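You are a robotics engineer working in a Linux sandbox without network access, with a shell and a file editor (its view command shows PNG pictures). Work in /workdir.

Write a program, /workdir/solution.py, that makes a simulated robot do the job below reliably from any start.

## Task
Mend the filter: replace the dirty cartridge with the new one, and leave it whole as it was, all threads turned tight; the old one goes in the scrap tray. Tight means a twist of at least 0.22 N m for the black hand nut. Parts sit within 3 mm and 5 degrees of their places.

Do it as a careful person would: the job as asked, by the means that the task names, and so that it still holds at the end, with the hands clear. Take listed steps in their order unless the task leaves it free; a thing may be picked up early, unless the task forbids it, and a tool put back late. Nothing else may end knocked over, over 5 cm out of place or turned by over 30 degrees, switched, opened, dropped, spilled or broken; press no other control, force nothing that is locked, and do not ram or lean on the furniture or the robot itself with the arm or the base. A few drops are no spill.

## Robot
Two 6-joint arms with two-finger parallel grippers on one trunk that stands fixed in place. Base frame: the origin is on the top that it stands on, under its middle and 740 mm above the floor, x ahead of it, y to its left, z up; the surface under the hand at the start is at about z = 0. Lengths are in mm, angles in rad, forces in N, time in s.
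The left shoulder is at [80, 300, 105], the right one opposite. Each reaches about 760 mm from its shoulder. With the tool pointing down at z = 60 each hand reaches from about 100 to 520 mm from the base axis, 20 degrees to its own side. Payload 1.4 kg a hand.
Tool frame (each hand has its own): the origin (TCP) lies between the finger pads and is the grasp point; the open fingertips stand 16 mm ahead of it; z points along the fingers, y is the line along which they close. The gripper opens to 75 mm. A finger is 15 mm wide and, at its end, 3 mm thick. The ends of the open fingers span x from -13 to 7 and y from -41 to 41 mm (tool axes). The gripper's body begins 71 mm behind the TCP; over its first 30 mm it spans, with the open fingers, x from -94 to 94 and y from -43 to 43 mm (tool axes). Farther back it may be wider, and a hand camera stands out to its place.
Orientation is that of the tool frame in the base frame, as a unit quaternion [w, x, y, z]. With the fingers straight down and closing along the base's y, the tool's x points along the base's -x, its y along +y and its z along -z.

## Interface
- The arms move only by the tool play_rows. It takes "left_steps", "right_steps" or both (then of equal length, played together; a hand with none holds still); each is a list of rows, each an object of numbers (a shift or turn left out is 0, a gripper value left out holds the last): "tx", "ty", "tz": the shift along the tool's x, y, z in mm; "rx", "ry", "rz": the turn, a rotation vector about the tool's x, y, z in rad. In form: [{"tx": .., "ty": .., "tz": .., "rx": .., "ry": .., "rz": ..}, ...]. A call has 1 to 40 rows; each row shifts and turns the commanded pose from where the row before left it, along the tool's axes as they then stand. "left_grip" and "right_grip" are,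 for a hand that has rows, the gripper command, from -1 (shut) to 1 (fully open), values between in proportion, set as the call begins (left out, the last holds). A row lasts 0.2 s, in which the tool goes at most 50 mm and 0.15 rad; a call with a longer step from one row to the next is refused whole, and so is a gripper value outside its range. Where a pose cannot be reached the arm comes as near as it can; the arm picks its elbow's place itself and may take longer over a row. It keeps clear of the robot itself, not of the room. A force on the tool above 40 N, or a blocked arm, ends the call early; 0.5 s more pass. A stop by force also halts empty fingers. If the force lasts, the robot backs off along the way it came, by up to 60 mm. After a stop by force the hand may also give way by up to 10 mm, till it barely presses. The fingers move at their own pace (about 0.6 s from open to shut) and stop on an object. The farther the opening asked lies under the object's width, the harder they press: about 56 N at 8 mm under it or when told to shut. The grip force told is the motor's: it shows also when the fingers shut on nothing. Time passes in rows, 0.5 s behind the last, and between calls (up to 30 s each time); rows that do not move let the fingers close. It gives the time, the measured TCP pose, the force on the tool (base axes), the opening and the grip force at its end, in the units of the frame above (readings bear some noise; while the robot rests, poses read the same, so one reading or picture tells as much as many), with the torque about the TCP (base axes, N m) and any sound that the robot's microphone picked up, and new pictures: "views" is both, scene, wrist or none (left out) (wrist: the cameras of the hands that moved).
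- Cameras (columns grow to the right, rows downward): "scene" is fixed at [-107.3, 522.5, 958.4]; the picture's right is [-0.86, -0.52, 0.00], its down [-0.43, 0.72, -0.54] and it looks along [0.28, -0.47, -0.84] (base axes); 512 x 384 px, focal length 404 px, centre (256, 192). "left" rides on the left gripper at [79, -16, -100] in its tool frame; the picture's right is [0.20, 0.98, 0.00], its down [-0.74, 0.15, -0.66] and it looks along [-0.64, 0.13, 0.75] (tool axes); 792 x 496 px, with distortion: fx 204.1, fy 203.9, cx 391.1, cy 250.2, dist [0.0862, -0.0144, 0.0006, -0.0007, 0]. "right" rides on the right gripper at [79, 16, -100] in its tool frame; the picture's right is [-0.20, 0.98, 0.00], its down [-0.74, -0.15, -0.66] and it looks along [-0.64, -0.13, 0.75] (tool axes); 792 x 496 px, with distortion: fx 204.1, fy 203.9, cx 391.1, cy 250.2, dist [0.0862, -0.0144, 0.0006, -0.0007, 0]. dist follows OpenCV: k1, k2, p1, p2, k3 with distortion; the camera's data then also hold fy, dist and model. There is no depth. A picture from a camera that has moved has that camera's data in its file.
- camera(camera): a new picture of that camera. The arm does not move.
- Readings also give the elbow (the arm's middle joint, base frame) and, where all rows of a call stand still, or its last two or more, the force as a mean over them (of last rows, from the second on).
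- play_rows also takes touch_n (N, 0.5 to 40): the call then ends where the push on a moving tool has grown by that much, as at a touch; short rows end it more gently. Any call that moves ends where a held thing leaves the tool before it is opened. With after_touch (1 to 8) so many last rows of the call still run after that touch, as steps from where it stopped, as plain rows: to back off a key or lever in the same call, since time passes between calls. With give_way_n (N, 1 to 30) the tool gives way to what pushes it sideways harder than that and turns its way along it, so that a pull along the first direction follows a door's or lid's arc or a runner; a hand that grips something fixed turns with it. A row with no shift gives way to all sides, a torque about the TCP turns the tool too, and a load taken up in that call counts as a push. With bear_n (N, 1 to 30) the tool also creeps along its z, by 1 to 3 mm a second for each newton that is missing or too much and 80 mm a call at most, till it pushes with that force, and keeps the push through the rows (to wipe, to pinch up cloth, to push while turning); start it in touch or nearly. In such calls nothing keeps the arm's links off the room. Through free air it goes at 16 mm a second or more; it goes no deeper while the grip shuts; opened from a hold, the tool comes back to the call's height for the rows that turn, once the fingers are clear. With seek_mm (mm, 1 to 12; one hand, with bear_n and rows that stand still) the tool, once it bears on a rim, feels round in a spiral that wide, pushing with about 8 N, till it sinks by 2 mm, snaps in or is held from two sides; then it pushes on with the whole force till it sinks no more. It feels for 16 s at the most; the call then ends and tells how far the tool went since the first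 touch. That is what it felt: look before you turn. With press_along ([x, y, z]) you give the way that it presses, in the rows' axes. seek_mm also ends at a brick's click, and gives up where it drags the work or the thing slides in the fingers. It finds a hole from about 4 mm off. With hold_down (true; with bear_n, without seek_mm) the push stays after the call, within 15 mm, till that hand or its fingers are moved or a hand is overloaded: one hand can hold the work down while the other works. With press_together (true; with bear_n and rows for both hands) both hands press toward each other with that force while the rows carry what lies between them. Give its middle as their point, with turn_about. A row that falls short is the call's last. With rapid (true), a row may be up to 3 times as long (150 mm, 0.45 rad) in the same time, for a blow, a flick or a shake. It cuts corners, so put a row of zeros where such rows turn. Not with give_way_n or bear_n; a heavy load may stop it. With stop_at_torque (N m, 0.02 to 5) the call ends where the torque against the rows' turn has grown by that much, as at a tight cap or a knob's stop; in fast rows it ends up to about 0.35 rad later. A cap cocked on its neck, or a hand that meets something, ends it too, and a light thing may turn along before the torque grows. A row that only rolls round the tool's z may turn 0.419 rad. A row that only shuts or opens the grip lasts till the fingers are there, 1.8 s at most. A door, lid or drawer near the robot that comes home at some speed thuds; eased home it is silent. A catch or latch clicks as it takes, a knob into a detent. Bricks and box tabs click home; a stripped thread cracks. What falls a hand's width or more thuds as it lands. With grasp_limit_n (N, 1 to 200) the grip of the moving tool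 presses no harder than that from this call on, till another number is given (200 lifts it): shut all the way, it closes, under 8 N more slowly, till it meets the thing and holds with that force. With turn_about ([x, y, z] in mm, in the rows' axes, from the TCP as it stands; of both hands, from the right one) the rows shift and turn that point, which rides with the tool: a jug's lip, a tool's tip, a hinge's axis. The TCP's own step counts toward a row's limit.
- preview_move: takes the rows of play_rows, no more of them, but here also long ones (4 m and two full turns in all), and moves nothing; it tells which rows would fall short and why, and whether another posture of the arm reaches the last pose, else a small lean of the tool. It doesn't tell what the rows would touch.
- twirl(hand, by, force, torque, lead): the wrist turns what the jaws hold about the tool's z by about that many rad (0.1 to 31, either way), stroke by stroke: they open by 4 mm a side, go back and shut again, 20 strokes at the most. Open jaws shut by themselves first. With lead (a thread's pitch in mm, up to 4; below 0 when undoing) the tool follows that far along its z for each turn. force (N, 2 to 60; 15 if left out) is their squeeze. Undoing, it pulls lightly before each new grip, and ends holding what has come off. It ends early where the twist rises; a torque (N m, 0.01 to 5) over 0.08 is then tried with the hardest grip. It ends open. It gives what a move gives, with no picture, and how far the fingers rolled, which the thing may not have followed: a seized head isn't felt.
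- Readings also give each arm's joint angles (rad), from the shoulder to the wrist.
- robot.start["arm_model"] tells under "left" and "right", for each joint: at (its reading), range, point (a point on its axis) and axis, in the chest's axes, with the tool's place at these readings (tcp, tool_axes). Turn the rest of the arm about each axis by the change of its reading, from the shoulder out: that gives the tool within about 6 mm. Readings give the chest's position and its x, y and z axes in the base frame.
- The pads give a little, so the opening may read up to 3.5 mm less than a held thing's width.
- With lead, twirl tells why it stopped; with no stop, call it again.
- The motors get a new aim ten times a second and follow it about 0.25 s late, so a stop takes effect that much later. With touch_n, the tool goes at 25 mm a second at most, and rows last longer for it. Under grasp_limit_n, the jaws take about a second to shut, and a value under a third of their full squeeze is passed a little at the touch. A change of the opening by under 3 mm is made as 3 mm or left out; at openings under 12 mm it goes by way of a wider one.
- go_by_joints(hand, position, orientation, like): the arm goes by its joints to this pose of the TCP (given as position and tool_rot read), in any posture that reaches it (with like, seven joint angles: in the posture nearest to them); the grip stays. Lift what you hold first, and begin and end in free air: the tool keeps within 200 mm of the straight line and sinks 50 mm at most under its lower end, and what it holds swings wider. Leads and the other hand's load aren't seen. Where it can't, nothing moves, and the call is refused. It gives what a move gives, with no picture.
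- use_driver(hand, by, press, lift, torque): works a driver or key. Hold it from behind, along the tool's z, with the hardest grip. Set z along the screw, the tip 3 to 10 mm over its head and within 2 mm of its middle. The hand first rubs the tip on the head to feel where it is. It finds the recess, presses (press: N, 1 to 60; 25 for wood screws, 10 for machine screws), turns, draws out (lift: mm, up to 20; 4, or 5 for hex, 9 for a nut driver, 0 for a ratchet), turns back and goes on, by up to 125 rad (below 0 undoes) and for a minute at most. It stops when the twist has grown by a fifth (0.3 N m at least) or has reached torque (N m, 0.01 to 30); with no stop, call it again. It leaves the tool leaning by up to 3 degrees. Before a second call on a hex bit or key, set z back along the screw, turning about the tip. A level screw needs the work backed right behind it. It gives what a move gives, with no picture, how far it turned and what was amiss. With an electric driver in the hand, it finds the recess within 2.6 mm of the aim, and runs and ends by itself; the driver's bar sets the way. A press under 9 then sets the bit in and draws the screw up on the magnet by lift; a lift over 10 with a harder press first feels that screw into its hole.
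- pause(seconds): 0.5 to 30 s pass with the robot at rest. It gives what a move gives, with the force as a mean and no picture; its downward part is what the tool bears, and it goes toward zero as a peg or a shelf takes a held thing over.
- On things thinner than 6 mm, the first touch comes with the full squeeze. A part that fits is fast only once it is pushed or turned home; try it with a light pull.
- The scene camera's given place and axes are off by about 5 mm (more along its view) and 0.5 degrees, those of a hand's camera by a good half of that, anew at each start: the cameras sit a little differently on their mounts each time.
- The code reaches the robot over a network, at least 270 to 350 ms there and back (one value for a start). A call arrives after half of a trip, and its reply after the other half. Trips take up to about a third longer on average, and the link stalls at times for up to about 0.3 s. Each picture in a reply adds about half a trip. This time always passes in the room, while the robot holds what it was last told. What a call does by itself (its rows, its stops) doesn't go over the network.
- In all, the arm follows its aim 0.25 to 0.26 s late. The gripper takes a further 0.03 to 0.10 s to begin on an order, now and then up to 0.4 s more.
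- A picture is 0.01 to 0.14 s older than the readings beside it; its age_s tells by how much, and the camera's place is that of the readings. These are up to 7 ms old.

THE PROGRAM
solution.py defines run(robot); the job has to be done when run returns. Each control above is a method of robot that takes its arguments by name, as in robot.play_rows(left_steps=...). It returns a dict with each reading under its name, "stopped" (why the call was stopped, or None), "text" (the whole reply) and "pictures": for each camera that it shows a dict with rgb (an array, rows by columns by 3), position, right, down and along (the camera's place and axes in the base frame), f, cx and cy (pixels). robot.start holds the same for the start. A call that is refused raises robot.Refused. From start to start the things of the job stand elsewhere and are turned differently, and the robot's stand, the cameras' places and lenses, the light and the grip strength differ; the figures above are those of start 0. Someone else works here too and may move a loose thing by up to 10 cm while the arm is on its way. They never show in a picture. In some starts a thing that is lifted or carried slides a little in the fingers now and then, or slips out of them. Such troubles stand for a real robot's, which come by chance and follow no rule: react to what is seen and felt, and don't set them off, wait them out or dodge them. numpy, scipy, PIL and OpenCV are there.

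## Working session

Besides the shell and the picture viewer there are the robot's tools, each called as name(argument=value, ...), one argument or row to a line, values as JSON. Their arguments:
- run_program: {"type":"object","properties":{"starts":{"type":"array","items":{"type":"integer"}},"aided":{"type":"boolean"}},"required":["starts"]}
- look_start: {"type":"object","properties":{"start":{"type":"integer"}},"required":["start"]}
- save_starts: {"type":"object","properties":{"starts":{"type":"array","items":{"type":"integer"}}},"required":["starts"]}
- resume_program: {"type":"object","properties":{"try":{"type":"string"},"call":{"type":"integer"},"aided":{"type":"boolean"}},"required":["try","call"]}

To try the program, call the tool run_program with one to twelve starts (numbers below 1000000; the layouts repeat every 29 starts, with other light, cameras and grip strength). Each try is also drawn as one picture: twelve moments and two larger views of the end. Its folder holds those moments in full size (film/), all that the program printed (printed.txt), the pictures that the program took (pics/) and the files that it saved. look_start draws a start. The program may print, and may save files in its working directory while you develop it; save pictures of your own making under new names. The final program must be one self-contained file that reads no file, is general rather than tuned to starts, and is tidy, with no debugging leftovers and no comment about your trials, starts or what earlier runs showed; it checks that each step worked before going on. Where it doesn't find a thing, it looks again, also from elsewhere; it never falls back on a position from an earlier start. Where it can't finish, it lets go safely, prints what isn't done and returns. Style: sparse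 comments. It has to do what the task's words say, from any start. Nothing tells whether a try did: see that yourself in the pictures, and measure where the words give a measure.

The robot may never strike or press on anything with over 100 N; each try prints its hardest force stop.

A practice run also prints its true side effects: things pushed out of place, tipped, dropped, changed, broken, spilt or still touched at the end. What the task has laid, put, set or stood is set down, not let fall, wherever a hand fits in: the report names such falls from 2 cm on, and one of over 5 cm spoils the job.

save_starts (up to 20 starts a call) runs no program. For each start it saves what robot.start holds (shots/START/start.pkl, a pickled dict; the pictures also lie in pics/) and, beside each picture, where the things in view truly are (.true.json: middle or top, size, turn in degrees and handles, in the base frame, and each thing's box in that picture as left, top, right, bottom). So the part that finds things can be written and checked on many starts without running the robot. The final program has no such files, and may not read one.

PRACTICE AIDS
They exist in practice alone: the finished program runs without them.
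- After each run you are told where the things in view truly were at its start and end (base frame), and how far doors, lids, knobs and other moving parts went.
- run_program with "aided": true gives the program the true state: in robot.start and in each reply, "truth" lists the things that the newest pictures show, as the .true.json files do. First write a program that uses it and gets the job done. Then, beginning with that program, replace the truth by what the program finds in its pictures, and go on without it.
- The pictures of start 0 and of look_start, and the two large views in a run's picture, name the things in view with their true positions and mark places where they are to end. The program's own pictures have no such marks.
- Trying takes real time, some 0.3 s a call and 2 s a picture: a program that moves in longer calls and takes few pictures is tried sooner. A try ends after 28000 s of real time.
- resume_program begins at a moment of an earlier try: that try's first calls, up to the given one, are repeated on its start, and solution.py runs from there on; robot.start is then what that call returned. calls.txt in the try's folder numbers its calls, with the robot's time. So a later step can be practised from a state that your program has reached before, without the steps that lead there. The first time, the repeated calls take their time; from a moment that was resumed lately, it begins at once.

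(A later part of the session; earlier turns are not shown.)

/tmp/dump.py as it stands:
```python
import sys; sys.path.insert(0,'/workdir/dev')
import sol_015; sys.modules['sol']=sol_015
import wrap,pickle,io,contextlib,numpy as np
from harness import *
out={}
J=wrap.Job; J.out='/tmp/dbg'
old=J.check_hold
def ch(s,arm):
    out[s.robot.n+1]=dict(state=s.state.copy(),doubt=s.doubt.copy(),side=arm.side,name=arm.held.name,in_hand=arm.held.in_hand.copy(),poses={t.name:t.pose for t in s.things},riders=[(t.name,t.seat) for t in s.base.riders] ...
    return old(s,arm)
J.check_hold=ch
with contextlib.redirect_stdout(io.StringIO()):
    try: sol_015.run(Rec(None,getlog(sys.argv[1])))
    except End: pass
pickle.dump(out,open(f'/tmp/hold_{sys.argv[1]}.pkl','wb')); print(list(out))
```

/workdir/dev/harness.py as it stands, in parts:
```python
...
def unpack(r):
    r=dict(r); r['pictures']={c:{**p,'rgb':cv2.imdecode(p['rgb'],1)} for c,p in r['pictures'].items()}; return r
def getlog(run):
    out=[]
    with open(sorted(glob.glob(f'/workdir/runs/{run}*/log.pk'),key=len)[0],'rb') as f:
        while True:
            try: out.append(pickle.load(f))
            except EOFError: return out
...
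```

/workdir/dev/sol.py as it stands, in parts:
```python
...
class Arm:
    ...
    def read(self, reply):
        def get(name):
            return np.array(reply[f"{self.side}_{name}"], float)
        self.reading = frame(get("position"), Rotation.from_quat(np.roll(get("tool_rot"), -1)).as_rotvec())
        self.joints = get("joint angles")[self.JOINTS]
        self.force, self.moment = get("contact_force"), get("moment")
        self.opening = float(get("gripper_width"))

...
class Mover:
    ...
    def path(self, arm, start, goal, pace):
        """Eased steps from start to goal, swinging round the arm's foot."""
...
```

run_program(
  starts=[1,6,8,15,24],
  aided=true,
)

```text
start 1: the program ran to its end; ended at 1161 s after 430 calls; force stops 0; side effects: none; picture: runs/019_start1/film.png
truly, at the start (base frame, mm): water filter base middle [243.0, -83.0, 76.0], turned -123.0 degrees; cartridge middle [189.0, -374.0, 45.0], turned -55.0 degrees; clear filter housing middle [208.0, -105.0, 87.0], turned -123.0 degrees; black hand nut middle [208.0, -105.0, 153.0], turned -123.0 degrees; dirty cartridge middle [208.0, -105.0, 75.0], turned -123.0 degrees; scrap top [255.0, 230.0, 4.0], turned -90.0 degrees; leaflet middle [542.0, -201.0, 133.0], turned -80.0 degrees; scrap tray middle [255.0, 230.0, 15.0], turned -90.0 degrees
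truly, at the end (base frame, mm): water filter base middle [238.0, -89.0, 76.0], turned -126.0 degrees; cartridge middle [202.0, -108.0, 75.0], turned 55.0 degrees; clear filter housing middle [203.0, -109.0, 87.0], turned -123.0 degrees; dirty cartridge middle [255.0, 238.0, 49.0], turned -44.0 degrees; scrap top [255.0, 230.0, 4.0], turned -90.0 degrees; scrap tray middle [255.0, 230.0, 15.0], turned -90.0 degrees; leaflet middle [542.0, -201.0, 133.0], turned -80.0 degrees
29.9 stopped in row 3 (right hand): the torque grew by the amount asked; the commanded pose is now the measured one
410 t1127 r 2  p [ 215.5 -111.   165.6] h0.91 F [-2.8 -1.1  0.3] M [ 0.04 -0.12 -0.08] w 34.9 30.0 
411 t1129 r 2 {'grip': 0.25} p [ 215.2 -110.7  165.9] h0.91 F [-0.2 -0.1  0.2] M [-0.04  0.02 -0.04] w 46.8 0.1 
412 t1130 r 1  p [ 211.7 -111.2  165.1] h0.82 F [1.2 0.7 1.2] M [-0.01  0.01  0.01] w 46.8 0.1 
413 t1132 r 4  p [ 211.6 -111.9  165.5] h0.52 F [ 1.2 -0.3  2.1] M [-0.02  0.06  0.05] w 46.8 0.1 
414 t1133 r 2 {'grasp_limit_n': 45, 'grip': -1.0} p [ 212.9 -112.2  165.7] h0.52 F [ 3.1 -0.6  1.8] M [0.19 0.38 0.06] w 34.0 49.9 
415 t1135 r 3  p [ 212.7 -112.3  165.6] h0.49 F [ 2.6 -1.3  1.8] M [0.09 0.15 0.15] w 34.0 50.0 
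416 t1136 r 3  p [ 212.4 -112.3  165.7] h0.44 F [ 3.5 -1.1  0.3] M [0.15 0.36 0.26] w 34.0 50.6 
417 t1138 r 3  p [ 212.  -112.2  165.7] h0.39 F [ 4.  -1.   0.5] M [0.05 0.08 0.21] w 34.0 50.1 
418 t1139 r 3  p [ 211.6 -112.2  165.7] h0.34 F [ 3.3 -0.8  0.9] M [0.1  0.14 0.27] w 34.0 50.5 
419 t1141 r 3  p [ 211.2 -112.2  165.5] h0.30 F [1.8 0.4 1.2] M [0.09 0.01 0.33] w 34.0 49.9 
420 t1142 r 3  p [ 210.7 -112.3  165.6] h0.25 F [ 0.7 -1.7  0.1] M [0.14 0.11 0.38] w 34.0 50.4 
421 t1144 r 3  p [ 209.  -112.3  165.8] h0.19 F [ 2.3 -0.6  2.5] M [0.21 0.19 0.35] w 34.0 49.9 
422 t1145 r 3  p [ 208.3 -112.6  165.5] h0.14 F [1.5 0.1 3.7] M [-0.19 -0.14  0.32] w 34.0 49.8 
423 t1147 r 3  p [ 207.6 -112.6  165.4] h0.09 F [-0.9 -2.7  4.2] M [0.32 0.11 0.31] w 34.0 50.0 
424 t1148 r 3  p [ 207.4 -112.3  165.5] h0.06 F [-2.6 -2.3  0.3] M [ 0.17 -0.06  0.48] w 34.0 50.4 
425 t1150 r 3  p [ 207.4 -112.3  165.5] h0.02 F [-0.8  0.3  2.9] M [-0.3  -0.29  0.53] w 34.0 49.9 
The nut is tight at about 0.48 N m
426 t1151 r 2 {'grip': 1.0} p [ 208.6 -111.9  165.1] h-0.03 F [0.1 1.7 2.4] M [-0.02  0.07  0.03] w 75.0 0.1 
427 t1153 r 3  p [ 210.1 -110.6  190.1] h-0.04 F [-1.4 -1.4 -2.4] M [ 0.01 -0.02  0.03] w 75.0 0.0 
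428   see filter n 138 match 0.95 med 0.33 surprise 32 at [ 210.  -107.2    0.2] tilt [-0.1 -0.1] truth [203.0, -109.0, 87.0] 30.0 0 
428   see nut n 75 match 0.92 med 0.25 surprise 2 at [ 208.3 -108.5  145.5] tilt [ 0.1 -0.1] truth [202.0, -109.0, 152.0] 144.0 0 
final level 145.30749705916276
The filter is mended.
429 t1156 r 2 {'grip': 1.0} p [ 210.3 -110.4  190.4] h-0.04 F [-1.  -1.  -1.9] M [0.05 0.   0.02] w 75.0 0.0 
430 t1161 r 23  p [ 246.8 -414.5  217.9] h-0.01 F [-0.8  1.2 -2.3] M [-0.03  0.01  0.01] w 75.0 0.2

start 6: the program ran to its end; ended at 973 s after 390 calls; force stops 0; side effects: none; picture: runs/019_start6/film.png
truly, at the start (base frame, mm): water filter base middle [186.0, -23.0, 76.0], turned -60.0 degrees; cartridge middle [180.0, -222.0, 45.0], turned 13.0 degrees; clear filter housing middle [190.0, -63.0, 87.0], turned -60.0 degrees; black hand nut middle [190.0, -63.0, 153.0], turned -60.0 degrees; scrap top [205.0, 380.0, 4.0], turned -90.0 degrees; scrap tray middle [205.0, 380.0, 15.0], turned -90.0 degrees; leaflet middle [513.0, 40.0, 133.0], turned -75.0 degrees
truly, at the end (base frame, mm): water filter base middle [187.0, -24.0, 76.0], turned -62.0 degrees; clear filter housing middle [188.0, -65.0, 87.0], turned -60.0 degrees; black hand nut middle [189.0, -65.0, 152.0], turned -44.0 degrees; dirty cartridge middle [201.0, 387.0, 49.0], turned 55.0 degrees; scrap top [205.0, 380.0, 4.0], turned -90.0 degrees; scrap tray middle [205.0, 380.0, 15.0], turned -90.0 degrees
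 165. ] h1.01 F [-2.9 -1.7  0.9] M [ 0.16 -0.21 -0.08] w 34.6 28.6 
370 t942 r 21 {'stop_at_torque': 0.15} p [198.8 -69.3 165.2] h0.87 F [-1.7 -1.5 -0.4] M [ 0.12 -0.18 -0.08] w 34.2 26.0 stopped in row 3 (right hand): the torque grew by the amount asked; the commanded pose is now the measured one
371 t943 r 2  p [198.9 -69.4 165.2] h0.87 F [-1.8 -0.9 -0.3] M [ 0.09 -0.2  -0.09] w 34.2 25.7 
372 t944 r 2 {'grip': 0.25} p [198.2 -69.  165.2] h0.87 F [-1.3 -0.6 -2.2] M [ 0.01 -0.01 -0.04] w 47.4 0.1 
373 t945 r 1  p [197.1 -68.9 165.9] h0.82 F [-1.2 -1.5 -1.8] M [ 0.02 -0.04  0.01] w 47.4 0.1 
374 t947 r 4  p [195.6 -68.  164.8] h0.51 F [1.8 1.4 1.7] M [-0.03  0.01  0.01] w 47.4 0.0 
375 t948 r 2 {'grasp_limit_n': 45, 'grip': -1.0} p [197.  -68.3 164.5] h0.52 F [-1.5 -0.7  0.9] M [ 0.13 -0.11 -0.03] w 34.9 42.0 
376 t950 r 3  p [196.2 -67.9 164.6] h0.48 F [2.5 1.5 3. ] M [-0.01  0.08  0.16] w 34.9 41.5 
377 t951 r 3  p [196.2 -68.  164.6] h0.44 F [2.7 1.7 1.6] M [-0.01  0.01  0.18] w 34.9 41.9 
378 t952 r 3  p [196.8 -68.5 164.8] h0.40 F [ 1.3  1.2 -0.4] M [-0.02 -0.13  0.29] w 34.9 41.4 
379 t954 r 3  p [196.6 -68.4 164.8] h0.35 F [ 0.4  0.3 -0.3] M [-0.03 -0.17  0.28] w 34.9 41.4 
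380 t955 r 3  p [195.9 -67.2 164.6] h0.29 F [ 0.6 -0.6  0.3] M [ 0.   -0.03  0.19] w 34.6 40.1 
381 t957 r 3  p [196.3 -66.8 164.7] h0.24 F [2.8 1.9 1.5] M [-0.01  0.28  0.25] w 34.6 38.9 
382 t958 r 3  p [195.7 -67.2 164.7] h0.18 F [1.5 0.9 0.2] M [0.05 0.38 0.24] w 34.2 37.9 
383 t959 r 3  p [195.2 -67.7 164.9] h0.15 F [2.3 0.5 0.1] M [-0.02 -0.06  0.32] w 34.2 37.1 
384 t961 r 3  p [194.8 -67.4 164.7] h0.10 F [ 1.1 -1.9  0.1] M [0.04 0.3  0.42] w 34.2 37.5 
385 t962 r 3  p [194.3 -68.  164.7] h0.05 F [3.2 1.4 0.9] M [0.05 0.32 0.41] w 34.2 37.5 
The nut is tight at about 0.39 N m
386 t964 r 2 {'grip': 1.0} p [193.6 -67.5 164.8] h0.01 F [-1.2 -0.3 -1.9] M [0.04 0.02 0.06] w 74.6 0.0 
387 t965 r 3  p [193.7 -66.  189.4] h0.01 F [-0.3 -2.3 -1.5] M [ 0.05 -0.03  0.04] w 74.6 0.0 
388   see filter n 138 match 0.99 med 0.29 surprise 7 at [196.1 -65.4  -0. ] tilt [-0.3 -0.1] truth [188.0, -65.0, 87.0] 30.0 0 
388   see nut n 73 match 0.93 med 0.23 surprise 2 at [194.9 -66.8 145.7] tilt [0.3 0.1] truth [189.0, -65.0, 152.0] 144.0 0 
final level 145.7421282691145
The filter is mended.
389 t968 r 2 {'grip': 1.0} p [194.  -65.8 189.5] h0.01 F [ 0.3 -1.4 -1.9] M [0.01 0.   0.01] w 74.6 0.0 
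390 t973 r 25  p [ 246.8 -419.   218.4] h0.01 F [-0.8  1.3 -1.4] M [-0.03 -0.03  0.02] w 74.6 0.1

start 8: the program ran to its end; ended at 1116 s after 430 calls; force stops 0; side effects: none; picture: runs/019_start8/film.png
truly, at the start (base frame, mm): water filter base middle [209.0, 34.0, 76.0], turned -18.0 degrees; cartridge middle [277.0, -336.0, 45.0], turned -8.0 degrees; clear filter housing middle [239.0, 6.0, 87.0], turned -18.0 degrees; black hand nut middle [239.0, 6.0, 153.0], turned -18.0 degrees; dirty cartridge middle [239.0, 6.0, 75.0], turned -18.0 degrees; scrap top [255.0, 380.0, 4.0], turned -90.0 degrees; scrap tray middle [255.0, 380.0, 15.0], turned -90.0 degrees; leaflet middle [497.0, 22.0, 133.0], turned -76.0 degrees
truly, at the end (base frame, mm): water filter base middle [209.0, 34.0, 76.0], turned -18.0 degrees; cartridge middle [240.0, 6.0, 75.0], turned 47.0 degrees; clear filter housing middle [239.0, 5.0, 87.0], turned -14.0 degrees; black hand nut middle [239.0, 6.0, 152.0], turned -39.0 degrees; dirty cartridge middle [254.0, 387.0, 49.0], turned 49.0 degrees; scrap top [255.0, 380.0, 4.0], turned -90.0 degrees; scrap tray middle [255.0, 380.0, 15.0], turned -90.0 degrees
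 l 2 {'grasp_limit_n': 30, 'grip': -1.0} p [240.4   1.9 166.9] h1.01 F [-1.   4.  -0.4] M [-0.19 -0.06 -0.01] w 34.9 28.1 
411 t1081 l 20 {'stop_at_torque': 0.15} p [246.8   5.8 165.4] h-0.95 F [ 1.9 -2.3  2.5] M [ 0.16  0.15 -0.09] w 34.9 28.0 stopped in row 20 (left hand): the torque grew by the amount asked; the commanded pose is now the measured one
412 t1082 l 2  p [246.8   5.8 165.4] h-0.95 F [ 2.8 -2.7  3. ] M [ 0.08  0.04 -0.03] w 34.9 28.5 
413 t1084 l 2 {'grip': 0.25} p [246.3   6.  165.1] h-0.95 F [ 1.3 -2.1  0.5] M [-0.02 -0.01 -0.01] w 47.0 0.0 
414 t1088 l 14  p [240.4   1.6 166.9] h0.81 F [ 0.4  1.3 -1.1] M [-0.04  0.01 -0.04] w 47.0 0.0 
415 t1089 l 3  p [240.7   3.7 166.4] h0.52 F [ 1.1 -3.2  1.8] M [ 0.03 -0.03  0.05] w 47.0 0.0 
416 t1091 l 2 {'grasp_limit_n': 45, 'grip': -1.0} p [240.8   5.  166.4] h0.51 F [-2.   1.5 -0.4] M [ 0.24 -0.13  0.04] w 34.9 41.6 
417 t1092 l 3  p [240.7   5.  166.3] h0.48 F [-2.   3.   0.2] M [-0.22 -0.02  0.09] w 34.9 41.6 
418 t1094 l 3  p [240.7   5.  166.5] h0.44 F [-0.8  0.8  0.3] M [-0.09 -0.02  0.22] w 34.9 41.4 
419 t1095 l 3  p [241.    5.2 166.1] h0.39 F [-0.8 -1.5  4.5] M [-0.06  0.05  0.28] w 34.9 41.0 
420 t1097 l 3  p [241.3   4.8 166.2] h0.35 F [ 1.4 -1.6  3.8] M [-0.13  0.07  0.22] w 34.6 39.8 
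421 t1098 l 3  p [241.9   4.9 166.1] h0.28 F [-1.3  2.8  0.6] M [-0.09 -0.04  0.17] w 34.2 39.0 
422 t1100 l 3  p [241.6   5.5 166. ] h0.24 F [-0.8 -0.9  4.2] M [0.14 0.03 0.33] w 34.2 37.3 
423 t1101 l 3  p [241.8   5.5 166. ] h0.20 F [ 0.3 -2.6  4.4] M [ 0.2  -0.04  0.39] w 34.2 37.2 
424 t1102 l 3  p [241.5   5.3 166. ] h0.16 F [-0.1 -1.6  4.9] M [0.17 0.03 0.45] w 34.2 36.9 
425 t1104 l 3  p [241.8   5.4 165.8] h0.11 F [ 0.  -1.1  4.6] M [0.04 0.   0.46] w 34.2 36.9 
The nut is tight at about 0.41 N m
426 t1105 l 2 {'grip': 1.0} p [240.6   5.  165.9] h0.07 F [-0.3  2.9 -2.5] M [0.01 0.02 0.  ] w 74.9 0.0 
427 t1107 l 3  p [243.7   2.8 191.2] h0.06 F [-2.4  2.7 -2.7] M [-0.02 -0.04 -0.01] w 74.9 0.0 
428   see filter n 130 match 0.96 med 0.38 surprise 2 at [245.8   1.    0.1] tilt [-0.   0.1] truth [239.0, 5.0, 87.0] 30.0 0 
428   see nut n 74 match 0.95 med 0.30 surprise 4 at [244.4   3.3 146. ] tilt [-0.4 -0.4] truth [239.0, 6.0, 152.0] 144.0 0 
final level 145.84396883918538
The filter is mended.
429 t1110 l 2 {'grip': 1.0} p [244.1   1.9 191.3] h0.07 F [-0.3  2.  -1.2] M [-0.03  0.02  0.03] w 74.9 0.1 
430 t1116 l 26  p [248.6 416.7 216.4] h-0.01 F [ 0.4 -1.6 -1.4] M [0.04 0.   0.05] w 74.9 0.0

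start 15: the program ran to its end; ended at 1002 s after 375 calls; force stops 0; side effects: none; picture: runs/019_start15/film.png
truly, at the start (base frame, mm): water filter base middle [150.0, 90.0, 76.0], turned -96.0 degrees; cartridge middle [188.0, -136.0, 45.0], turned 50.0 degrees; clear filter housing middle [129.0, 54.0, 87.0], turned -96.0 degrees; black hand nut middle [129.0, 54.0, 153.0], turned -96.0 degrees; scrap top [255.0, 430.0, 4.0], turned -90.0 degrees; scrap tray middle [255.0, 430.0, 15.0], turned -90.0 degrees; leaflet middle [516.0, -27.0, 133.0], turned -101.0 degrees
truly, at the end (base frame, mm): water filter base middle [151.0, 90.0, 76.0], turned -99.0 degrees; cartridge middle [128.0, 56.0, 75.0], turned 86.0 degrees; clear filter housing middle [128.0, 55.0, 87.0], turned -94.0 degrees; black hand nut middle [128.0, 56.0, 152.0], turned -120.0 degrees; scrap tray middle [255.0, 430.0, 15.0], turned -90.0 degrees
0.98 F [ 0.7 -1.6  2.1] M [ 0.11  0.03 -0.08] w 34.7 27.7 stopped in row 21 (left hand): the torque grew by the amount asked; the commanded pose is now the measured one
355 t966 l 2  p [132.   51.9 165.9] h-0.98 F [ 0.6 -1.4  1.1] M [ 0.05  0.04 -0.09] w 34.7 27.0 
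356 t967 l 2 {'grip': 0.25} p [132.3  52.  165.9] h-0.98 F [ 0.1 -1.   0.8] M [-0.04  0.03 -0.02] w 46.8 0.0 
357 t971 l 14  p [126.5  50.4 165.9] h0.80 F [ 0.8  1.9 -1. ] M [ 0.04  0.01 -0.06] w 46.8 0.2 
358 t973 l 3  p [127.7  50.9 165.5] h0.51 F [-0.8 -2.1  2.1] M [0.04 0.02 0.08] w 46.8 0.1 
359 t974 l 2 {'grasp_limit_n': 45, 'grip': -1.0} p [128.5  51.6 165.6] h0.51 F [-1.2 -2.7  3.8] M [ 0.32 -0.18  0.02] w 34.3 43.6 
360 t976 l 3  p [128.2  51.5 165.5] h0.48 F [-0.5  0.4  1.6] M [-0.21  0.09  0.14] w 34.3 44.4 
361 t977 l 3  p [128.3  51.8 165.7] h0.43 F [-1.2 -2.3  0.5] M [-0.04 -0.02  0.23] w 34.3 43.5 
362 t979 l 3  p [127.6  51.9 166. ] h0.39 F [-1.7 -2.   1.7] M [-0.06  0.17  0.2 ] w 34.3 42.5 
363 t980 l 3  p [128.2  52.4 165.6] h0.34 F [-0.3 -1.6  2.3] M [-0.15  0.09  0.28] w 34.3 42.7 
364 t982 l 3  p [128.2  52.5 165.7] h0.29 F [-0.2 -1.5  0.4] M [-0.14  0.08  0.26] w 34.3 43.2 
365 t983 l 3  p [127.8  52.3 165.6] h0.25 F [-1.4 -0.7  0. ] M [-0.14  0.06  0.34] w 34.3 42.2 
366 t984 l 3  p [127.7  51.9 165.9] h0.20 F [-0.4  1.5  0. ] M [-0.18  0.11  0.37] w 33.9 42.1 
367 t986 l 3  p [128.7  52.5 165.6] h0.15 F [-1.6 -1.3 -0.1] M [ 0.15 -0.21  0.58] w 33.9 41.9 
368 t987 l 3  p [128.6  53.5 165.6] h0.09 F [-1.8 -0.9  0.2] M [ 0.08 -0.16  0.37] w 33.9 42.5 
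369 t989 l 3  p [128.5  53.7 165.5] h0.05 F [-1.9  2.2  0.3] M [-0.08 -0.17  0.57] w 33.9 41.9 
370 t990 l 3  p [128.2  54.  165.4] h0.01 F [-1.9 -1.9  0.3] M [ 0.14 -0.19  0.58] w 33.9 42.1 
The nut is tight at about 0.50 N m
371 t992 l 2 {'grip': 1.0} p [129.2  53.4 166. ] h-0.05 F [-1.6  0.8 -1.1] M [0.04 0.   0.01] w 74.9 0.1 
372 t993 l 3  p [129.5  51.4 190.4] h-0.05 F [ 0.   1.9 -2.6] M [-0.04  0.01  0.  ] w 74.9 0.0 
373   see filter n 143 match 0.95 med 0.30 surprise 16 at [127.9  48.9   0.2] tilt [0.1 0. ] truth [128.0, 55.0, 87.0] 30.0 0 
373   see nut n 74 match 0.96 med 0.23 surprise 2 at [127.8  50.6 145.1] tilt [ 0.1 -0.2] truth [128.0, 56.0, 152.0] 144.0 0 
final level 144.98134770553594
The filter is mended.
374 t996 l 2 {'grip': 1.0} p [129.4  50.9 191.2] h-0.05 F [-0.4  0.8 -1.1] M [-0.02 -0.03 -0.02] w 74.9 0.1 
375 t1002 l 27  p [247.6 415.3 216.6] h0.00 F [-0.5 -1.1 -2.1] M [-0.01  0.    0.  ] w 74.9 0.0

start 24: the program ran to its end; ended at 2612 s after 1036 calls; force stops 0; side effects: none; picture: runs/019_start24/film.png
truly, at the start (base frame, mm): water filter base middle [192.0, -23.0, 76.0], turned -143.0 degrees; cartridge middle [293.0, -228.0, 45.0], turned 64.0 degrees; clear filter housing middle [152.0, -32.0, 87.0], turned -143.0 degrees; black hand nut middle [152.0, -32.0, 153.0], turned -143.0 degrees; dirty cartridge middle [152.0, -32.0, 75.0], turned -143.0 degrees; scrap top [255.0, 330.0, 4.0], turned -90.0 degrees; scrap tray middle [255.0, 330.0, 15.0], turned -90.0 degrees; leaflet middle [503.0, -38.0, 133.0], turned -82.0 degrees
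truly, at the end (base frame, mm): water filter base middle [191.0, -23.0, 76.0], turned -141.0 degrees; cartridge middle [152.0, -33.0, 75.0], turned 130.0 degrees; clear filter housing middle [152.0, -32.0, 87.0], turned -145.0 degrees; black hand nut middle [316.0, -349.0, 9.0], turned 94.0 degrees; dirty cartridge middle [255.0, 334.0, 49.0], turned -31.0 degrees; scrap top [255.0, 330.0, 4.0], turned -90.0 degrees; scrap tray middle [255.0, 330.0, 15.0], turned -90.0 degrees
 4.650341739352314
1019 t2576 r 1  p [160.1 -31.  181.3] h-0.99 F [-1.2 -3.2 -2.6] M [ 0.   -0.06 -0.03] w 34.3 25.7 
Setback with the nut: its thread does not catch
1020 t2577 r 1  p [159.3 -31.1 188.2] h-1.00 F [ 0.9 -3.9 -1.3] M [ 0.05 -0.05  0.04] w 34.3 26.2 
Gave up, as there were too many setbacks with the nut. Not done: tighten the nut.
spot [ 315. -352.    0.] 319 45 lean 23 turn 0.0
hold 0.78 0.77 [-2.99  0.39 -1.22 -0.01  0.02  0.  ]
1021   see nut n 54 match 0.98 med 0.14 surprise 0 at [160.8 -29.7 168.7] tilt [-0.2  0.1] truth [156.0, -30.0, 175.0] 166.0 1 
1022 t2581 r 10 {'touch_n': 8} p [199.4 -50.9 188. ] h-1.00 F [-0.5 -2.6 -2.9] M [0.01 0.01 0.01] w 34.3 26.0 
1023 t2590 r 40  p [ 312.3 -352.7  143.9] h-0.00 F [ 1.8 -0.1  1.9] M [0.01 0.02 0.01] w 34.0 31.2 
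1024 t2592 r 4  p [ 312.  -352.2   79.8] h0.00 F [-0.7  0.3  1.4] M [ 0.01  0.04 -0.03] w 34.0 31.6 
1025 t2594 r 7 {'touch_n': 10} p [ 313.6 -352.2   49.4] h0.00 F [-0.6 -0.6  1.4] M [0.04 0.04 0.01] w 34.0 31.1 
hold 0.77 0.79 [-3.76  0.4  -3.87 -0.01  0.09 -0.  ]
1026   see nut n 58 match 1.00 med 0.16 surprise 1 at [ 314.7 -351.6   26.9] tilt [-0.2 -0.5] truth [316.0, -350.0, 35.0] 26.0 2 
1027 t2597 r 2 {'touch_n': 10} p [ 313.6 -351.8   41.7] h0.00 F [-0.2 -0.3  1.1] M [0.04 0.05 0.03] w 34.0 31.2 
1028 t2600 r 10 {'touch_n': 5} p [ 312.7 -351.2   22.6] h0.00 F [-1.2 -0.7  1.7] M [0.02 0.04 0.05] w 34.0 31.1 stopped in row 8 (right hand): the force on the tool changed by as much as was asked; the commanded pose now l
1029 t2601 r 2  p [ 312.8 -351.2   22.6] h0.00 F [-1.   0.1  1.9] M [ 0.03  0.08 -0.01] w 34.0 31.2 
1030 t2602 r 4 {'touch_n': 5} p [ 312.9 -351.3   22.7] h0.00 F [ 1.9 -1.3  2.9] M [0.01 0.06 0.03] w 34.0 31.6 stopped in row 2 (right hand): the force on the tool changed by as much as was asked; the commanded pose now l
1031 t2603 r 2  p [ 313.  -351.1   22.6] h-0.00 F [-1.7 -0.1  1.4] M [0.04 0.04 0.02] w 34.0 31.1 
1032 t2605 r 2 {'grip': 1.0} p [ 313.8 -351.9   22.6] h-0.00 F [-0.7  0.1  0.3] M [ 0.03  0.02 -0.01] w 74.8 0.0 
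1033 t2607 r 5  p [ 314.1 -351.6   67.1] h-0.00 F [-0.5 -0.2 -1.9] M [ 0.01 -0.03  0.02] w 74.8 0.1 
1034   see nut n 71 match 0.94 med 0.22 surprise 0 at [ 315.7 -352.2   -0. ] tilt [0.1 0. ] truth [316.0, -349.0, 9.0] 0.0 0 
1035 t2609 r 2 {'grip': 1.0} p [ 314.3 -351.7   67.3] h-0.00 F [ 0.  -0.1 -1.4] M [-0.02 -0.03  0.04] w 74.8 0.1 
1036 t2612 r 11  p [ 248.5 -414.7  216.8] h-0.00 F [ 2.  -0.4  2.5] M [-0.05 -0.03 -0.04] w 74.8 0.0
```

```bash
cd /workdir; for s in 1 6 8 15 24; do echo "== $s"; grep -n "STEP\|Setback\|^thread" runs/019_start$s/printed.txt | cut -c1-110 | head -24; done
```

```text
== 1
46:==== STEP take off the nut call 31
165:==== STEP take off the housing call 138
194:==== STEP put the dirty cartridge in the tray call 161
232:==== STEP fit the new cartridge call 192
272:==== STEP put the housing back call 222
314:==== STEP tighten the nut call 252
348:thread 153.6364778487469 4.282305672428208
363:thread 153.55860485129205 5.231059503885945
378:thread 153.30839244258812 4.172247020346077
395:thread 153.31346322355913 4.60143065371895
410:thread 151.92815245221988 1.4406213884750798
== 6
46:==== STEP take off the nut call 31
169:==== STEP take off the housing call 142
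201:==== STEP put the dirty cartridge in the tray call 168
240:==== STEP fit the new cartridge call 200
277:==== STEP put the housing back call 227
321:==== STEP tighten the nut call 259
354:thread 152.2013366401939 1.3584192105490729
== 8
44:==== STEP take off the nut call 31
164:==== STEP take off the housing call 138
197:==== STEP put the dirty cartridge in the tray call 164
235:==== STEP fit the new cartridge call 195
274:==== STEP put the housing back call 224
320:==== STEP tighten the nut call 258
369:thread 153.25653093389084 4.409818464142035
400:thread 153.22533681698368 4.994555575997225
417:thread 151.86391738532103 1.5147827251075796
== 15
44:==== STEP take off the nut call 31
160:==== STEP take off the housing call 135
190:==== STEP put the dirty cartridge in the tray call 159
224:==== STEP fit the new cartridge call 186
261:==== STEP put the housing back call 213
309:==== STEP tighten the nut call 249
345:thread 151.71336177572252 1.177311698509385
== 24
46:==== STEP take off the nut call 31
162:==== STEP take off the housing call 135
192:==== STEP put the dirty cartridge in the tray call 159
228:==== STEP fit the new cartridge call 188
244:Setback with the new cartridge: the new cartridge left the fingers
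288:==== STEP put the housing back call 232
337:==== STEP tighten the nut call 266
371:thread 153.98724444317273 4.4114833792998525
386:thread 153.620990018665 4.6880008721844035
401:thread 153.81478950615576 4.413619881659429
415:thread 153.41882122267506 4.6544132132839025
430:thread 153.6010089442318 3.7956196650971776
432:Setback with the nut: its thread does not catch
485:thread 153.37303703495138 4.250050629756004
500:thread 153.9180478296803 4.753436230862263
516:thread 153.58381906541922 3.87443535388482
532:thread 153.7887660375603 4.74943262980338
547:thread 153.9068402499079 4.453678485670281
549:Setback with the nut: its thread does not catch
604:thread 154.18469070775328 5.630801406872166
619:thread 153.949639119121 5.2208283434787575
636:thread 153.89795922224403 3.6520286819776118
655:thread 153.8390970023612 4.63975572498245
671:thread 153.95037188944798 4.654863239644953
```

```bash
cd /workdir; n=$(grep -n "STEP tighten" runs/019_start24/printed.txt | cut -d: -f1); sed -n "$((n+14)),$((n+75))p" runs/019_start24/printed.txt | cut -c1-175
```

```text
278 t711 r 7  p [ 174.  -103.1  186.2] h1.00 F [-1.1 -0.6 -2.4] M [ 0.02  0.   -0.03] w 34.3 26.6 
hold 0.66 0.66 [-4.4   0.46 -1.56 -0.01  0.09 -0.  ]
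279   see nut n 52 match 0.91 med 0.17 surprise 0 at [ 173.4 -100.5  167. ] tilt [-1.3  0.3] truth [164.0, -99.0, 174.0] 165.0 1 
279   see filter n 123 match 0.97 med 0.27 surprise 8 at [159.9 -32.1  -0.6] tilt [0.3 0.2] truth [152.0, -32.0, 87.0] 30.0 0 
280 t716 r 15 {'touch_n': 8} p [159.  -33.2 187.2] h1.01 F [-1.  -2.2 -2.9] M [0.03 0.   0.02] w 34.3 26.8 
hold 0.74 0.74 [-4.83  0.26 -1.76 -0.02  0.09 -0.  ]
281   see nut n 55 match 1.00 med 0.12 surprise 0 at [157.5 -30.7 167.6] tilt [0.2 0.5] truth [149.0, -31.0, 175.0] 166.0 0 
281   see filter n 164 match 0.93 med 0.39 surprise 13 at [158.4 -30.9   0.1] tilt [0.3 0.1] truth [152.0, -32.0, 87.0] 30.0 0 
282 t719 r 2  p [160.4 -32.7 187.4] h1.01 F [-0.4 -0.2 -1.3] M [-0.04 -0.02  0.03] w 34.3 27.3 
283 t721 r 2  p [159.6 -31.6 187.5] h1.00 F [-1.1 -2.2 -1.9] M [0.   0.01 0.03] w 34.3 27.4 
284 t722 r 3 {'touch_n': 8} p [159.9 -31.2 176.6] h1.00 F [0.9 2.  2. ] M [0.02 0.02 0.05] w 34.3 27.2 
hold 0.72 0.72 [-4.5   0.42 -1.54 -0.01  0.09 -0.  ]
285   see nut n 55 match 1.00 med 0.19 surprise 0 at [158.6 -28.4 157. ] tilt [-0.3  0.1] truth [149.0, -28.0, 164.0] 155.0 0 
285   see filter n 162 match 0.94 med 0.39 surprise 7 at [158.9 -30.8   0.3] tilt [0.4 0.1] truth [152.0, -32.0, 87.0] 30.0 0 
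286 t726 r 8 {'touch_n': 4} p [159.8 -31.6 173.3] h1.00 F [-0.1 -0.7 -1.3] M [ 0.   -0.02  0.02] w 34.3 26.3 stopped in row 6 (right hand): the force on the tool changed by as
287 t727 r 2  p [160.7 -31.4 173.2] h1.00 F [-0.7 -1.9 -2.4] M [ 0.05 -0.01  0.  ] w 34.3 27.5 
288 t728 r 5 {'touch_n': 4} p [160.5 -31.4 173.2] h1.00 F [-2.  -2.3 -1.6] M [ 0.03 -0.03 -0.03] w 34.3 26.4 stopped in row 3 (right hand): the force on the tool changed by as
289 t730 r 2  p [160.5 -31.4 173.2] h1.00 F [-1.6 -1.7 -1.5] M [0.02 0.01 0.02] w 34.3 26.7 
290 t734 r 21  p [161.2 -29.2 173.4] h-0.98 F [ 1.2 -3.3  4.9] M [-0.06  0.    0.08] w 34.3 26.5 
291 t736 r 3  p [158.3 -31.  177.8] h-0.99 F [-0.4 -2.4 -1.9] M [ 0.03 -0.03  0.01] w 34.3 27.1 
thread 153.98724444317273 4.4114833792998525
292 t737 r 1  p [158.7 -31.5 180.7] h-0.99 F [-0.1 -3.1 -2.3] M [-0.01 -0.04 -0.02] w 34.3 26.9 
293 t746 r 40 {'touch_n': 8} p [156.7 -32.2 178.5] h-0.03 F [0.4 1.1 1.4] M [ 0.    0.09 -0.04] w 34.3 27.0 
294 t755 r 40 {'touch_n': 8} p [158.2 -30.7 176.7] h0.97 F [-1.7 -2.4 -1.2] M [ 0.01 -0.07 -0.01] w 34.3 27.1 
295 t756 r 1 {'touch_n': 8} p [158.2 -30.2 177.1] h0.98 F [ 0.   1.6 -0.2] M [-0.01 -0.02 -0.08] w 34.3 26.8 
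hold 0.71 0.71 [-4.35  0.36 -1.44 -0.02  0.09 -0.  ]
296   see nut n 54 match 0.95 med 0.15 surprise 0 at [157.1 -28.  157.7] tilt [0.2 0.4] truth [147.0, -27.0, 164.0] 156.0 1 
296   see filter n 160 match 0.93 med 0.35 surprise 5 at [159.6 -31.1   0.3] tilt [0.4 0. ] truth [152.0, -32.0, 87.0] 30.0 0 
297 t759 r 2  p [160.3 -31.4 176.9] h1.01 F [0.4 2.5 1.2] M [ 0.01 -0.04 -0.02] w 34.3 26.9 
298 t761 r 9 {'touch_n': 4} p [160.3 -33.3 173.2] h1.01 F [-1.2 -1.3 -1.9] M [-0.02 -0.04 -0.02] w 34.3 27.0 stopped in row 6 (right hand): the force on the tool changed by as
299 t762 r 2  p [160.5 -32.9 173.2] h1.01 F [0.5 0.  0.2] M [ 0.   -0.03  0.01] w 34.3 26.7 
300 t763 r 5 {'touch_n': 4} p [160.4 -32.9 173.2] h1.01 F [-1.2 -0.4 -0.3] M [ 0.02 -0.05  0.01] w 34.3 26.2 stopped in row 3 (right hand): the force on the tool changed by as
301 t764 r 2  p [160.4 -32.8 173.2] h1.01 F [-0.9 -0.8  0. ] M [ 0.   -0.04  0.01] w 34.3 26.5 
302 t770 r 21  p [162.6 -30.5 173. ] h-0.99 F [ 1.7 -1.2  8.1] M [-0.05  0.    0.09] w 34.3 27.1 
303 t771 r 3  p [160.4 -32.4 177.7] h-0.99 F [ 0.9 -1.6 -2.3] M [ 0.02 -0.07  0.02] w 34.3 26.5 
thread 153.620990018665 4.6880008721844035
304 t772 r 1  p [160.4 -31.8 180.6] h-0.99 F [ 0.2 -3.  -2.2] M [-0.01 -0.04  0.04] w 34.3 26.6 
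305 t781 r 40 {'touch_n': 8} p [158.5 -32.6 178. ] h-0.02 F [0.3 2.7 1.3] M [-0.04  0.02 -0.05] w 34.3 26.8 
306 t790 r 40 {'touch_n': 8} p [157.2 -30.6 177.8] h0.97 F [-0.8 -1.7 -2.3] M [ 0.   -0.01 -0.05] w 34.3 26.9 
307 t791 r 1 {'touch_n': 8} p [157.5 -30.6 177. ] h0.98 F [-0.1  3.5  1.5] M [ 0.02  0.   -0.02] w 34.3 26.8 
hold 0.71 0.71 [-1.93  0.44 -0.42 -0.01  0.09 -0.  ]
308   see nut n 54 match 0.95 med 0.14 surprise 0 at [156.2 -28.1 157.4] tilt [-0.   0.2] truth [146.0, -28.0, 164.0] 156.0 0 
308   see filter n 160 match 0.93 med 0.35 surprise 4 at [159.7 -31.    0.2] tilt [0.3 0. ] truth [152.0, -32.0, 87.0] 30.0 0 
309 t794 r 2  p [160.5 -31.4 177.3] h1.00 F [-1.7 -1.2 -0.7] M [ 0.01 -0.05  0.01] w 34.3 27.1 
310 t796 r 9 {'touch_n': 4} p [159.7 -32.7 173.4] h1.00 F [1.9 2.6 4.2] M [-0.05  0.   -0.05] w 34.3 26.7 stopped in row 6 (right hand): the force on the tool changed by as mu
311 t797 r 2  p [160.  -32.7 173.3] h1.00 F [0.2 0.3 1.8] M [-0.04 -0.04 -0.03] w 34.3 27.1 
312 t799 r 5 {'touch_n': 4} p [159.7 -32.5 173.2] h1.00 F [-1.6 -2.5 -1.4] M [ 0.04 -0.05 -0.01] w 34.3 27.4 stopped in row 3 (right hand): the force on the tool changed by as
313 t800 r 2  p [160.1 -32.4 173.3] h1.01 F [1.4 1.9 4.7] M [-0.11 -0.01 -0.05] w 34.3 26.8 
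314 t805 r 21  p [163.2 -29.8 173.2] h-0.97 F [ 1.2 -1.8  6.3] M [-0.02  0.    0.09] w 34.3 27.1 
315 t806 r 3  p [160.5 -31.4 177.6] h-0.98 F [-0.3 -2.4 -2.3] M [-0.02 -0.02  0.05] w 34.3 27.0 
thread 153.81478950615576 4.413619881659429
316 t808 r 1  p [160.2 -30.8 181. ] h-0.99 F [-0.4 -2.3 -2.4] M [ 0.06 -0.06  0.04] w 34.3 26.9 
317 t816 r 40 {'touch_n': 8} p [160.  -32.5 178.8] h-0.02 F [-1.5 -0.4 -1.7] M [-0.03  0.01 -0.05] w 34.3 27.1 
318 t825 r 40 {'touch_n': 8} p [159.3 -32.  176.1] h0.98 F [-1.5 -1.7 -2.6] M [-0.01 -0.02 -0.03] w 34.3 26.8 
319 t826 r 1 {'touch_n': 8} p [160.3 -32.3 176.3] h1.00 F [-1.7 -2.7 -2.8] M [ 0.04  0.02 -0.01] w 34.3 26.6 
hold 0.72 0.72 [-4.68  0.47 -1.46 -0.01  0.1  -0.  ]
320   see nut n 55 match 1.00 med 0.15 surprise 0 at [158.9 -29.6 156.5] tilt [-0.1  0.1] truth [149.0, -29.0, 164.0] 155.0 0 
320   see filter n 161 match 0.90 med 0.33 surprise 3 at [159.5 -30.9  -0. ] tilt [0.3 0. ] truth [152.0, -32.0, 87.0] 30.0 0 
321 t830 r 8 {'touch_n': 4} p [159.4 -32.8 173.2] h1.00 F [0.4 1.5 0.2] M [-0.01  0.   -0.05] w 34.3 27.1 stopped in row 6 (right hand): the force on the tool changed by as mu
322 t831 r 2  p [159.8 -31.9 173.2] h1.00 F [-1.2 -1.  -1.1] M [-0.02 -0.01 -0.01] w 34.3 26.6 
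323 t833 r 5 {'touch_n': 4} p [160.1 -32.2 173.3] h1.00 F [-0.2 -2.4 -1.7] M [ 0.03 -0.05 -0.02] w 34.3 27.3 stopped in row 3 (right hand): the force on the tool changed by as
324 t834 r 2  p [159.8 -31.8 173.3] h1.00 F [ 0.1 -0.7  0. ] M [-0.01 -0.01 -0.03] w 34.3 27.1 
```

```bash
cd /workdir; cat > dev/bias.py <<'E'
import re,sys,glob,numpy as np
np.set_printoptions(precision=1,suppress=True,linewidth=170)
num=lambda s:np.array([float(x) for x in re.findall(r'-?\d+\.?\d*',s)])
name=sys.argv[1]
for f in sorted(sum([glob.glob(f'/workdir/runs/{r}*/printed.txt') for r in sys.argv[2:]],[])):
    L=open(f).read().split('\n'); out={}; h=0; side='l'
    for i,l in enumerate(L):
        m=re.match(r'\d+ t\d+ ([lr]) .* p \[(.*?)\] h(-?[\d.]+)',l)
        if m:
            side=m[1]; p=num(m[2]); h=float(m[3])+np.arctan2(p[1]-(300 if side=='l' else -300),p[0]-80)
        m=re.match(r'(\d+)   see '+name+r' n (\d+) match ([\d.]+).* at \[(.*?)\] tilt \[.*?\] truth \[(.*?)\] (-?[\d.]+) (\d+) $',l)
        if not m: continue
        e,t=num(m[4]),num(m[5]); held=L[i-1].startswith('hold')
        z=e[2]-(t[2]-{'nut':8.5,'housing':57}.get(name,45))
        m2=re.match(m[1]+r'   see filter n (\d+) match ([\d.]+).* at \[(.*?)\] tilt \[.*?\] truth \[(.*?)\]',L[i+1])
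        key=('held' if held else 'free','low' if e[2]<100 else 'high')
        r=[np.nan]*2
        if m2 and held and np.hypot(*(e-num(m2[3]))[:2])<15:
            d=(e-num(m2[3]))[:2]-(t-num(m2[4]))[:2]; r=[d@[np.cos(h),np.sin(h)],d@[-np.sin(h),np.cos(h)]]
        out.setdefault(key,[]).append([z,*r])
    print(f.split('/')[-2],side,*[f'| {k[0]} {k[1]} n{len(v)} {np.nanmedian(v,0) if np.isfinite(np.array(v)[:,1]).any() else np.median(np.array(v)[:,0]).round(1)}' for k,v in sorted(out.items())])
E
python dev/bias.py nut 016 019 2>/dev/null; python dev/bias.py housing 019 2>/dev/null;  python dev/bias.py 'new cartridge' 019 2>/dev/null
```

```text
016_start13 l | free high n8 1.5 | free low n4 -2.1 | held high n5 [ 1.1 -1.1 -1.1] | held low n2 -2.0
016_start15 l | free high n5 0.8 | free low n17 -2.7 | held high n43 [-6.3  8.9  1.9] | held low n8 -3.5
016_start19 l | free high n8 1.5 | free low n4 0.2 | held high n9 [ 1.3 -1.4  0.1] | held low n2 0.7
016_start24 r | free high n3 2.0 | free low n1 -0.4 | held high n2 0.3 | held low n1 -0.4
016_start6 l | free high n3 1.6 | free low n1 -0.8 | held high n2 1.0 | held low n1 -1.1
016_start8 l | free high n4 1.0 | free low n1 -0.9 | held high n2 -8.2 | held low n1 -10.3
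019_start1 r | free high n8 1.2 | free low n4 0.0 | held high n9 [ 1.3 -2.7  0.6] | held low n2 0.9
019_start15 l | free high n8 1.8 | free low n4 -2.6 | held high n5 [ 2.  -0.9 -0.4] | held low n2 -2.9
019_start24 r | free high n3 2.1 | free low n37 -0.4 | held high n68 [ 1.6 -2.5 -0.3] | held low n17 0.4
019_start6 r | free high n8 1.5 | free low n4 -0.6 | held high n5 [ 1.7 -3.3  0.5] | held low n2 -0.1
019_start8 l | free high n10 2.1 | free low n4 2.2 | held high n9 [ 3.2 -3.7 -0.6] | held low n2 3.5
019_start1 r | free low n5 0.5 | held high n3 [ 0.7 -5.3 -2.2] | held low n5 [ 0.7 -1.4  0.7]
019_start15 l | free low n5 1.0 | held high n3 [ 1.1 -4.9  1.8] | held low n5 [ 1.4 -0.4 -0.3]
019_start24 r | free low n5 0.6 | held high n3 [ 0.7 -4.3 -2.3] | held low n5 [ 1.1  0.7 -0.5]
019_start6 r | free low n5 -1.0 | held high n3 [ 1.1 -4.1 -2.8] | held low n5 [ 0.5 -0.6  0.1]
019_start8 l | free low n5 -1.8 | held high n4 [0.6 0.1 3.7] | held low n5 [ 0.4 -1.3  0.9]
019_start1 r | free low n5 -0.5 | held high n2 [   0.2 -175.4 -287. ] | held low n2 [   0.1 -175.9 -287.5]
019_start15 l | free low n5 -0.9 | held high n2 [  0.2 496.2 111.5] | held low n2 [  0.9 495.7 110. ]
019_start24 r | free low n9 -2.1 | held high n2 [  -0.2 -427.  -204.9] | held low n3 [  -0.7 -430.2 -198. ]
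019_start6 r | free low n5 -0.6 | held high n2 [   0.5 -203.4 -232.1] | held low n2 [   0.2 -201.1 -235.5]
019_start8 l | free low n5 -2.1 | held high n2 [  0.2 172.4  66.5] | held low n2 [ -0.2 172.6  66.3]
```

```bash
cd /workdir; python - <<'E'
import sys; sys.path.insert(0,'dev')
import cv2,numpy as np
ims=[cv2.imread(f'runs/019_start24/dbg/{n}.jpg') for n in ('285_nut','285_filter')]+[cv2.imread(f'runs/019_start24/dbg/296_nut.jpg')]
a=cv2.resize(ims[0][130:390,130:390],None,fx=2,fy=2,interpolation=cv2.INTER_CUBIC)
from harness import *
L=getlog('019_start24'); r=unpack(L[285][2]); im=r['pictures']['right']['rgb'][::-1,::-1,::-1]
b=cv2.resize((255*(im[200:330,340:470]/255.)**.6).astype(np.uint8),None,fx=4,fy=4,interpolation=cv2.INTER_CUBIC)
cv2.imwrite('/tmp/z.png',np.hstack([a,b,ims[1]]))
E
```

```text
(no output)
```

View /tmp/z.png

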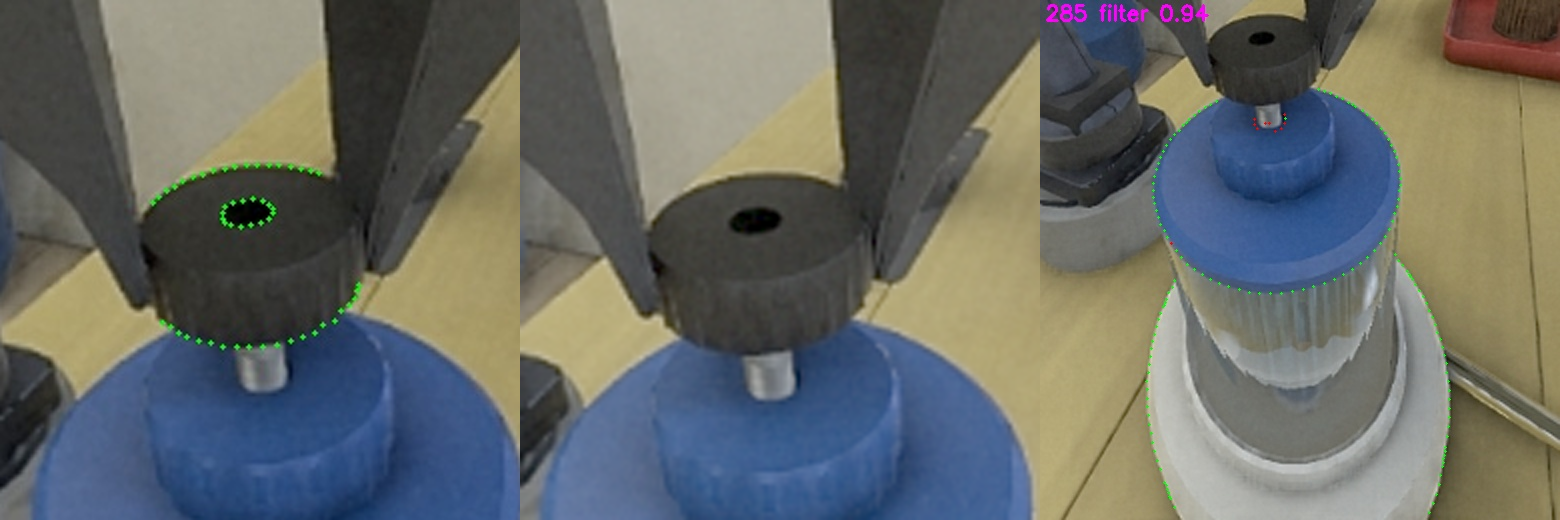

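```bash
cd /workdir/dev; cat dump.py; cat tv.py; ls /tmp/cases_*
```

```text
import sys; sys.path.insert(0,'/workdir/dev')
import sol_016; sys.modules['sol']=sol_016
import wrap,pickle,io,contextlib,numpy as np
from harness import *
out=[]
J=wrap.Job; J.out='/tmp/dbg'; depth=[0]
def hook(op):
    old=getattr(J,op)
    def f(s,*a):
        view=[x for x in a if isinstance(x,sol_016.View)]
        arm=[x for x in a if isinstance(x,sol_016.Arm)]; arm=arm[0] if arm else s.busy
        th=[x for x in a if isinstance(x,sol_016.Thing)]
        d=dict(op=op,n=s.robot.n+(not view),state=s.state.copy(),doubt=s.doubt.copy(),side=arm.side,thing=th[0].name if th else None,held=arm.held and arm.held.name,
               things={t.name:dict(pose=t.pose,in_hand=t.in_hand,taken=t.taken,seat=t.seat,floor=t.floor) for t in s.things},riders=[t.name for t in s.base.riders],guess=a[-1] if op=='level_on_rod' else None,tray=s.tray,truths=dict(s.robot.truths))
        depth[0]+=1
        try: r=old(s,*a)
        finally: depth[0]-=1
        d['result']=r; d['after']={t.name:dict(pose=t.pose,in_hand=t.in_hand) for t in s.things}; d['truths']=dict(s.robot.truths)
        if not depth[0]: out.append(d)
        return r
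    setattr(J,op,f)
for op in ('check_hold','sight','level_on_rod','see_tray'): hook(op)
with contextlib.redirect_stdout(io.StringIO()):
    try: sol_016.run(Rec(None,getlog(sys.argv[1])))
    except End: pass
pickle.dump(out,open(f'/tmp/cases_{sys.argv[1]}.pkl','wb')); print(sys.argv[1],len(out))
"""offline vision regression: python tv.py op run..."""
import wrap,pickle,sys,time,io,contextlib
from wrap import *
op=sys.argv[1]; name=os.environ.get('NAME'); Job.out='/workdir/runs/tmp/dbg'
def load(L,d):
    r=Rec(None,L); r.n=d['n']-1; j=Job(r); j.state,j.doubt=d['state'].copy(),d['doubt']; r.truths=d['truths']
    T={t.name:t for t in j.things}
    for k,a in enumerate(j.arms): a.errors=j.state[15*k:15*k+15]
    for t in j.things: t.__dict__.update(d['things'][t.name])
    j.base.riders=[T[k] for k in d['riders']]
    arm=[a for a in j.arms if a.side==d['side']][0]
    if d['held']: t=T[d['held']]; t.arm=arm; arm.held=t
    return j,T,arm
for run in sys.argv[2:]:
    L=getlog(run)
    for d in pickle.load(open(f'/tmp/cases_{run}.pkl','rb')):
        if d['op']!=op or (name and name not in (d['thing'],d['held'])): continue
        j,T,arm=load(L,d); f=io.StringIO(); t0=time.time()
        with contextlib.redirect_stdout(f):
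            if op=='check_hold': res=j.check_hold(arm)
            if op=='sight': res=j.sight(arm,T[d['thing']])
            if op=='level_on_rod': res=j.level_on_rod(arm,T[d['thing']],d['guess'])
            if op=='see_tray': res=j.see_tray(j.picture(arm))
        out=f.getvalue().strip().split('\n')
        if op=='see_tray': print(run,d['n'],d['held'],d['result'],res,out[-1],d['truths'].get('scrap tray',{}).get('centre'))
        elif op=='check_hold':
            print(run[4:],d['result'],res,out[0][:14],'|',out[-1])
        else: print(run[4:],d['result'] and round(float(d['result']),1),res and round(float(res),1),out[-1])
/tmp/cases_016_start13.pkl
/tmp/cases_016_start15.pkl
/tmp/cases_016_start24.pkl
/tmp/cases_016_start6.pkl
/tmp/cases_016_start8.pkl
```

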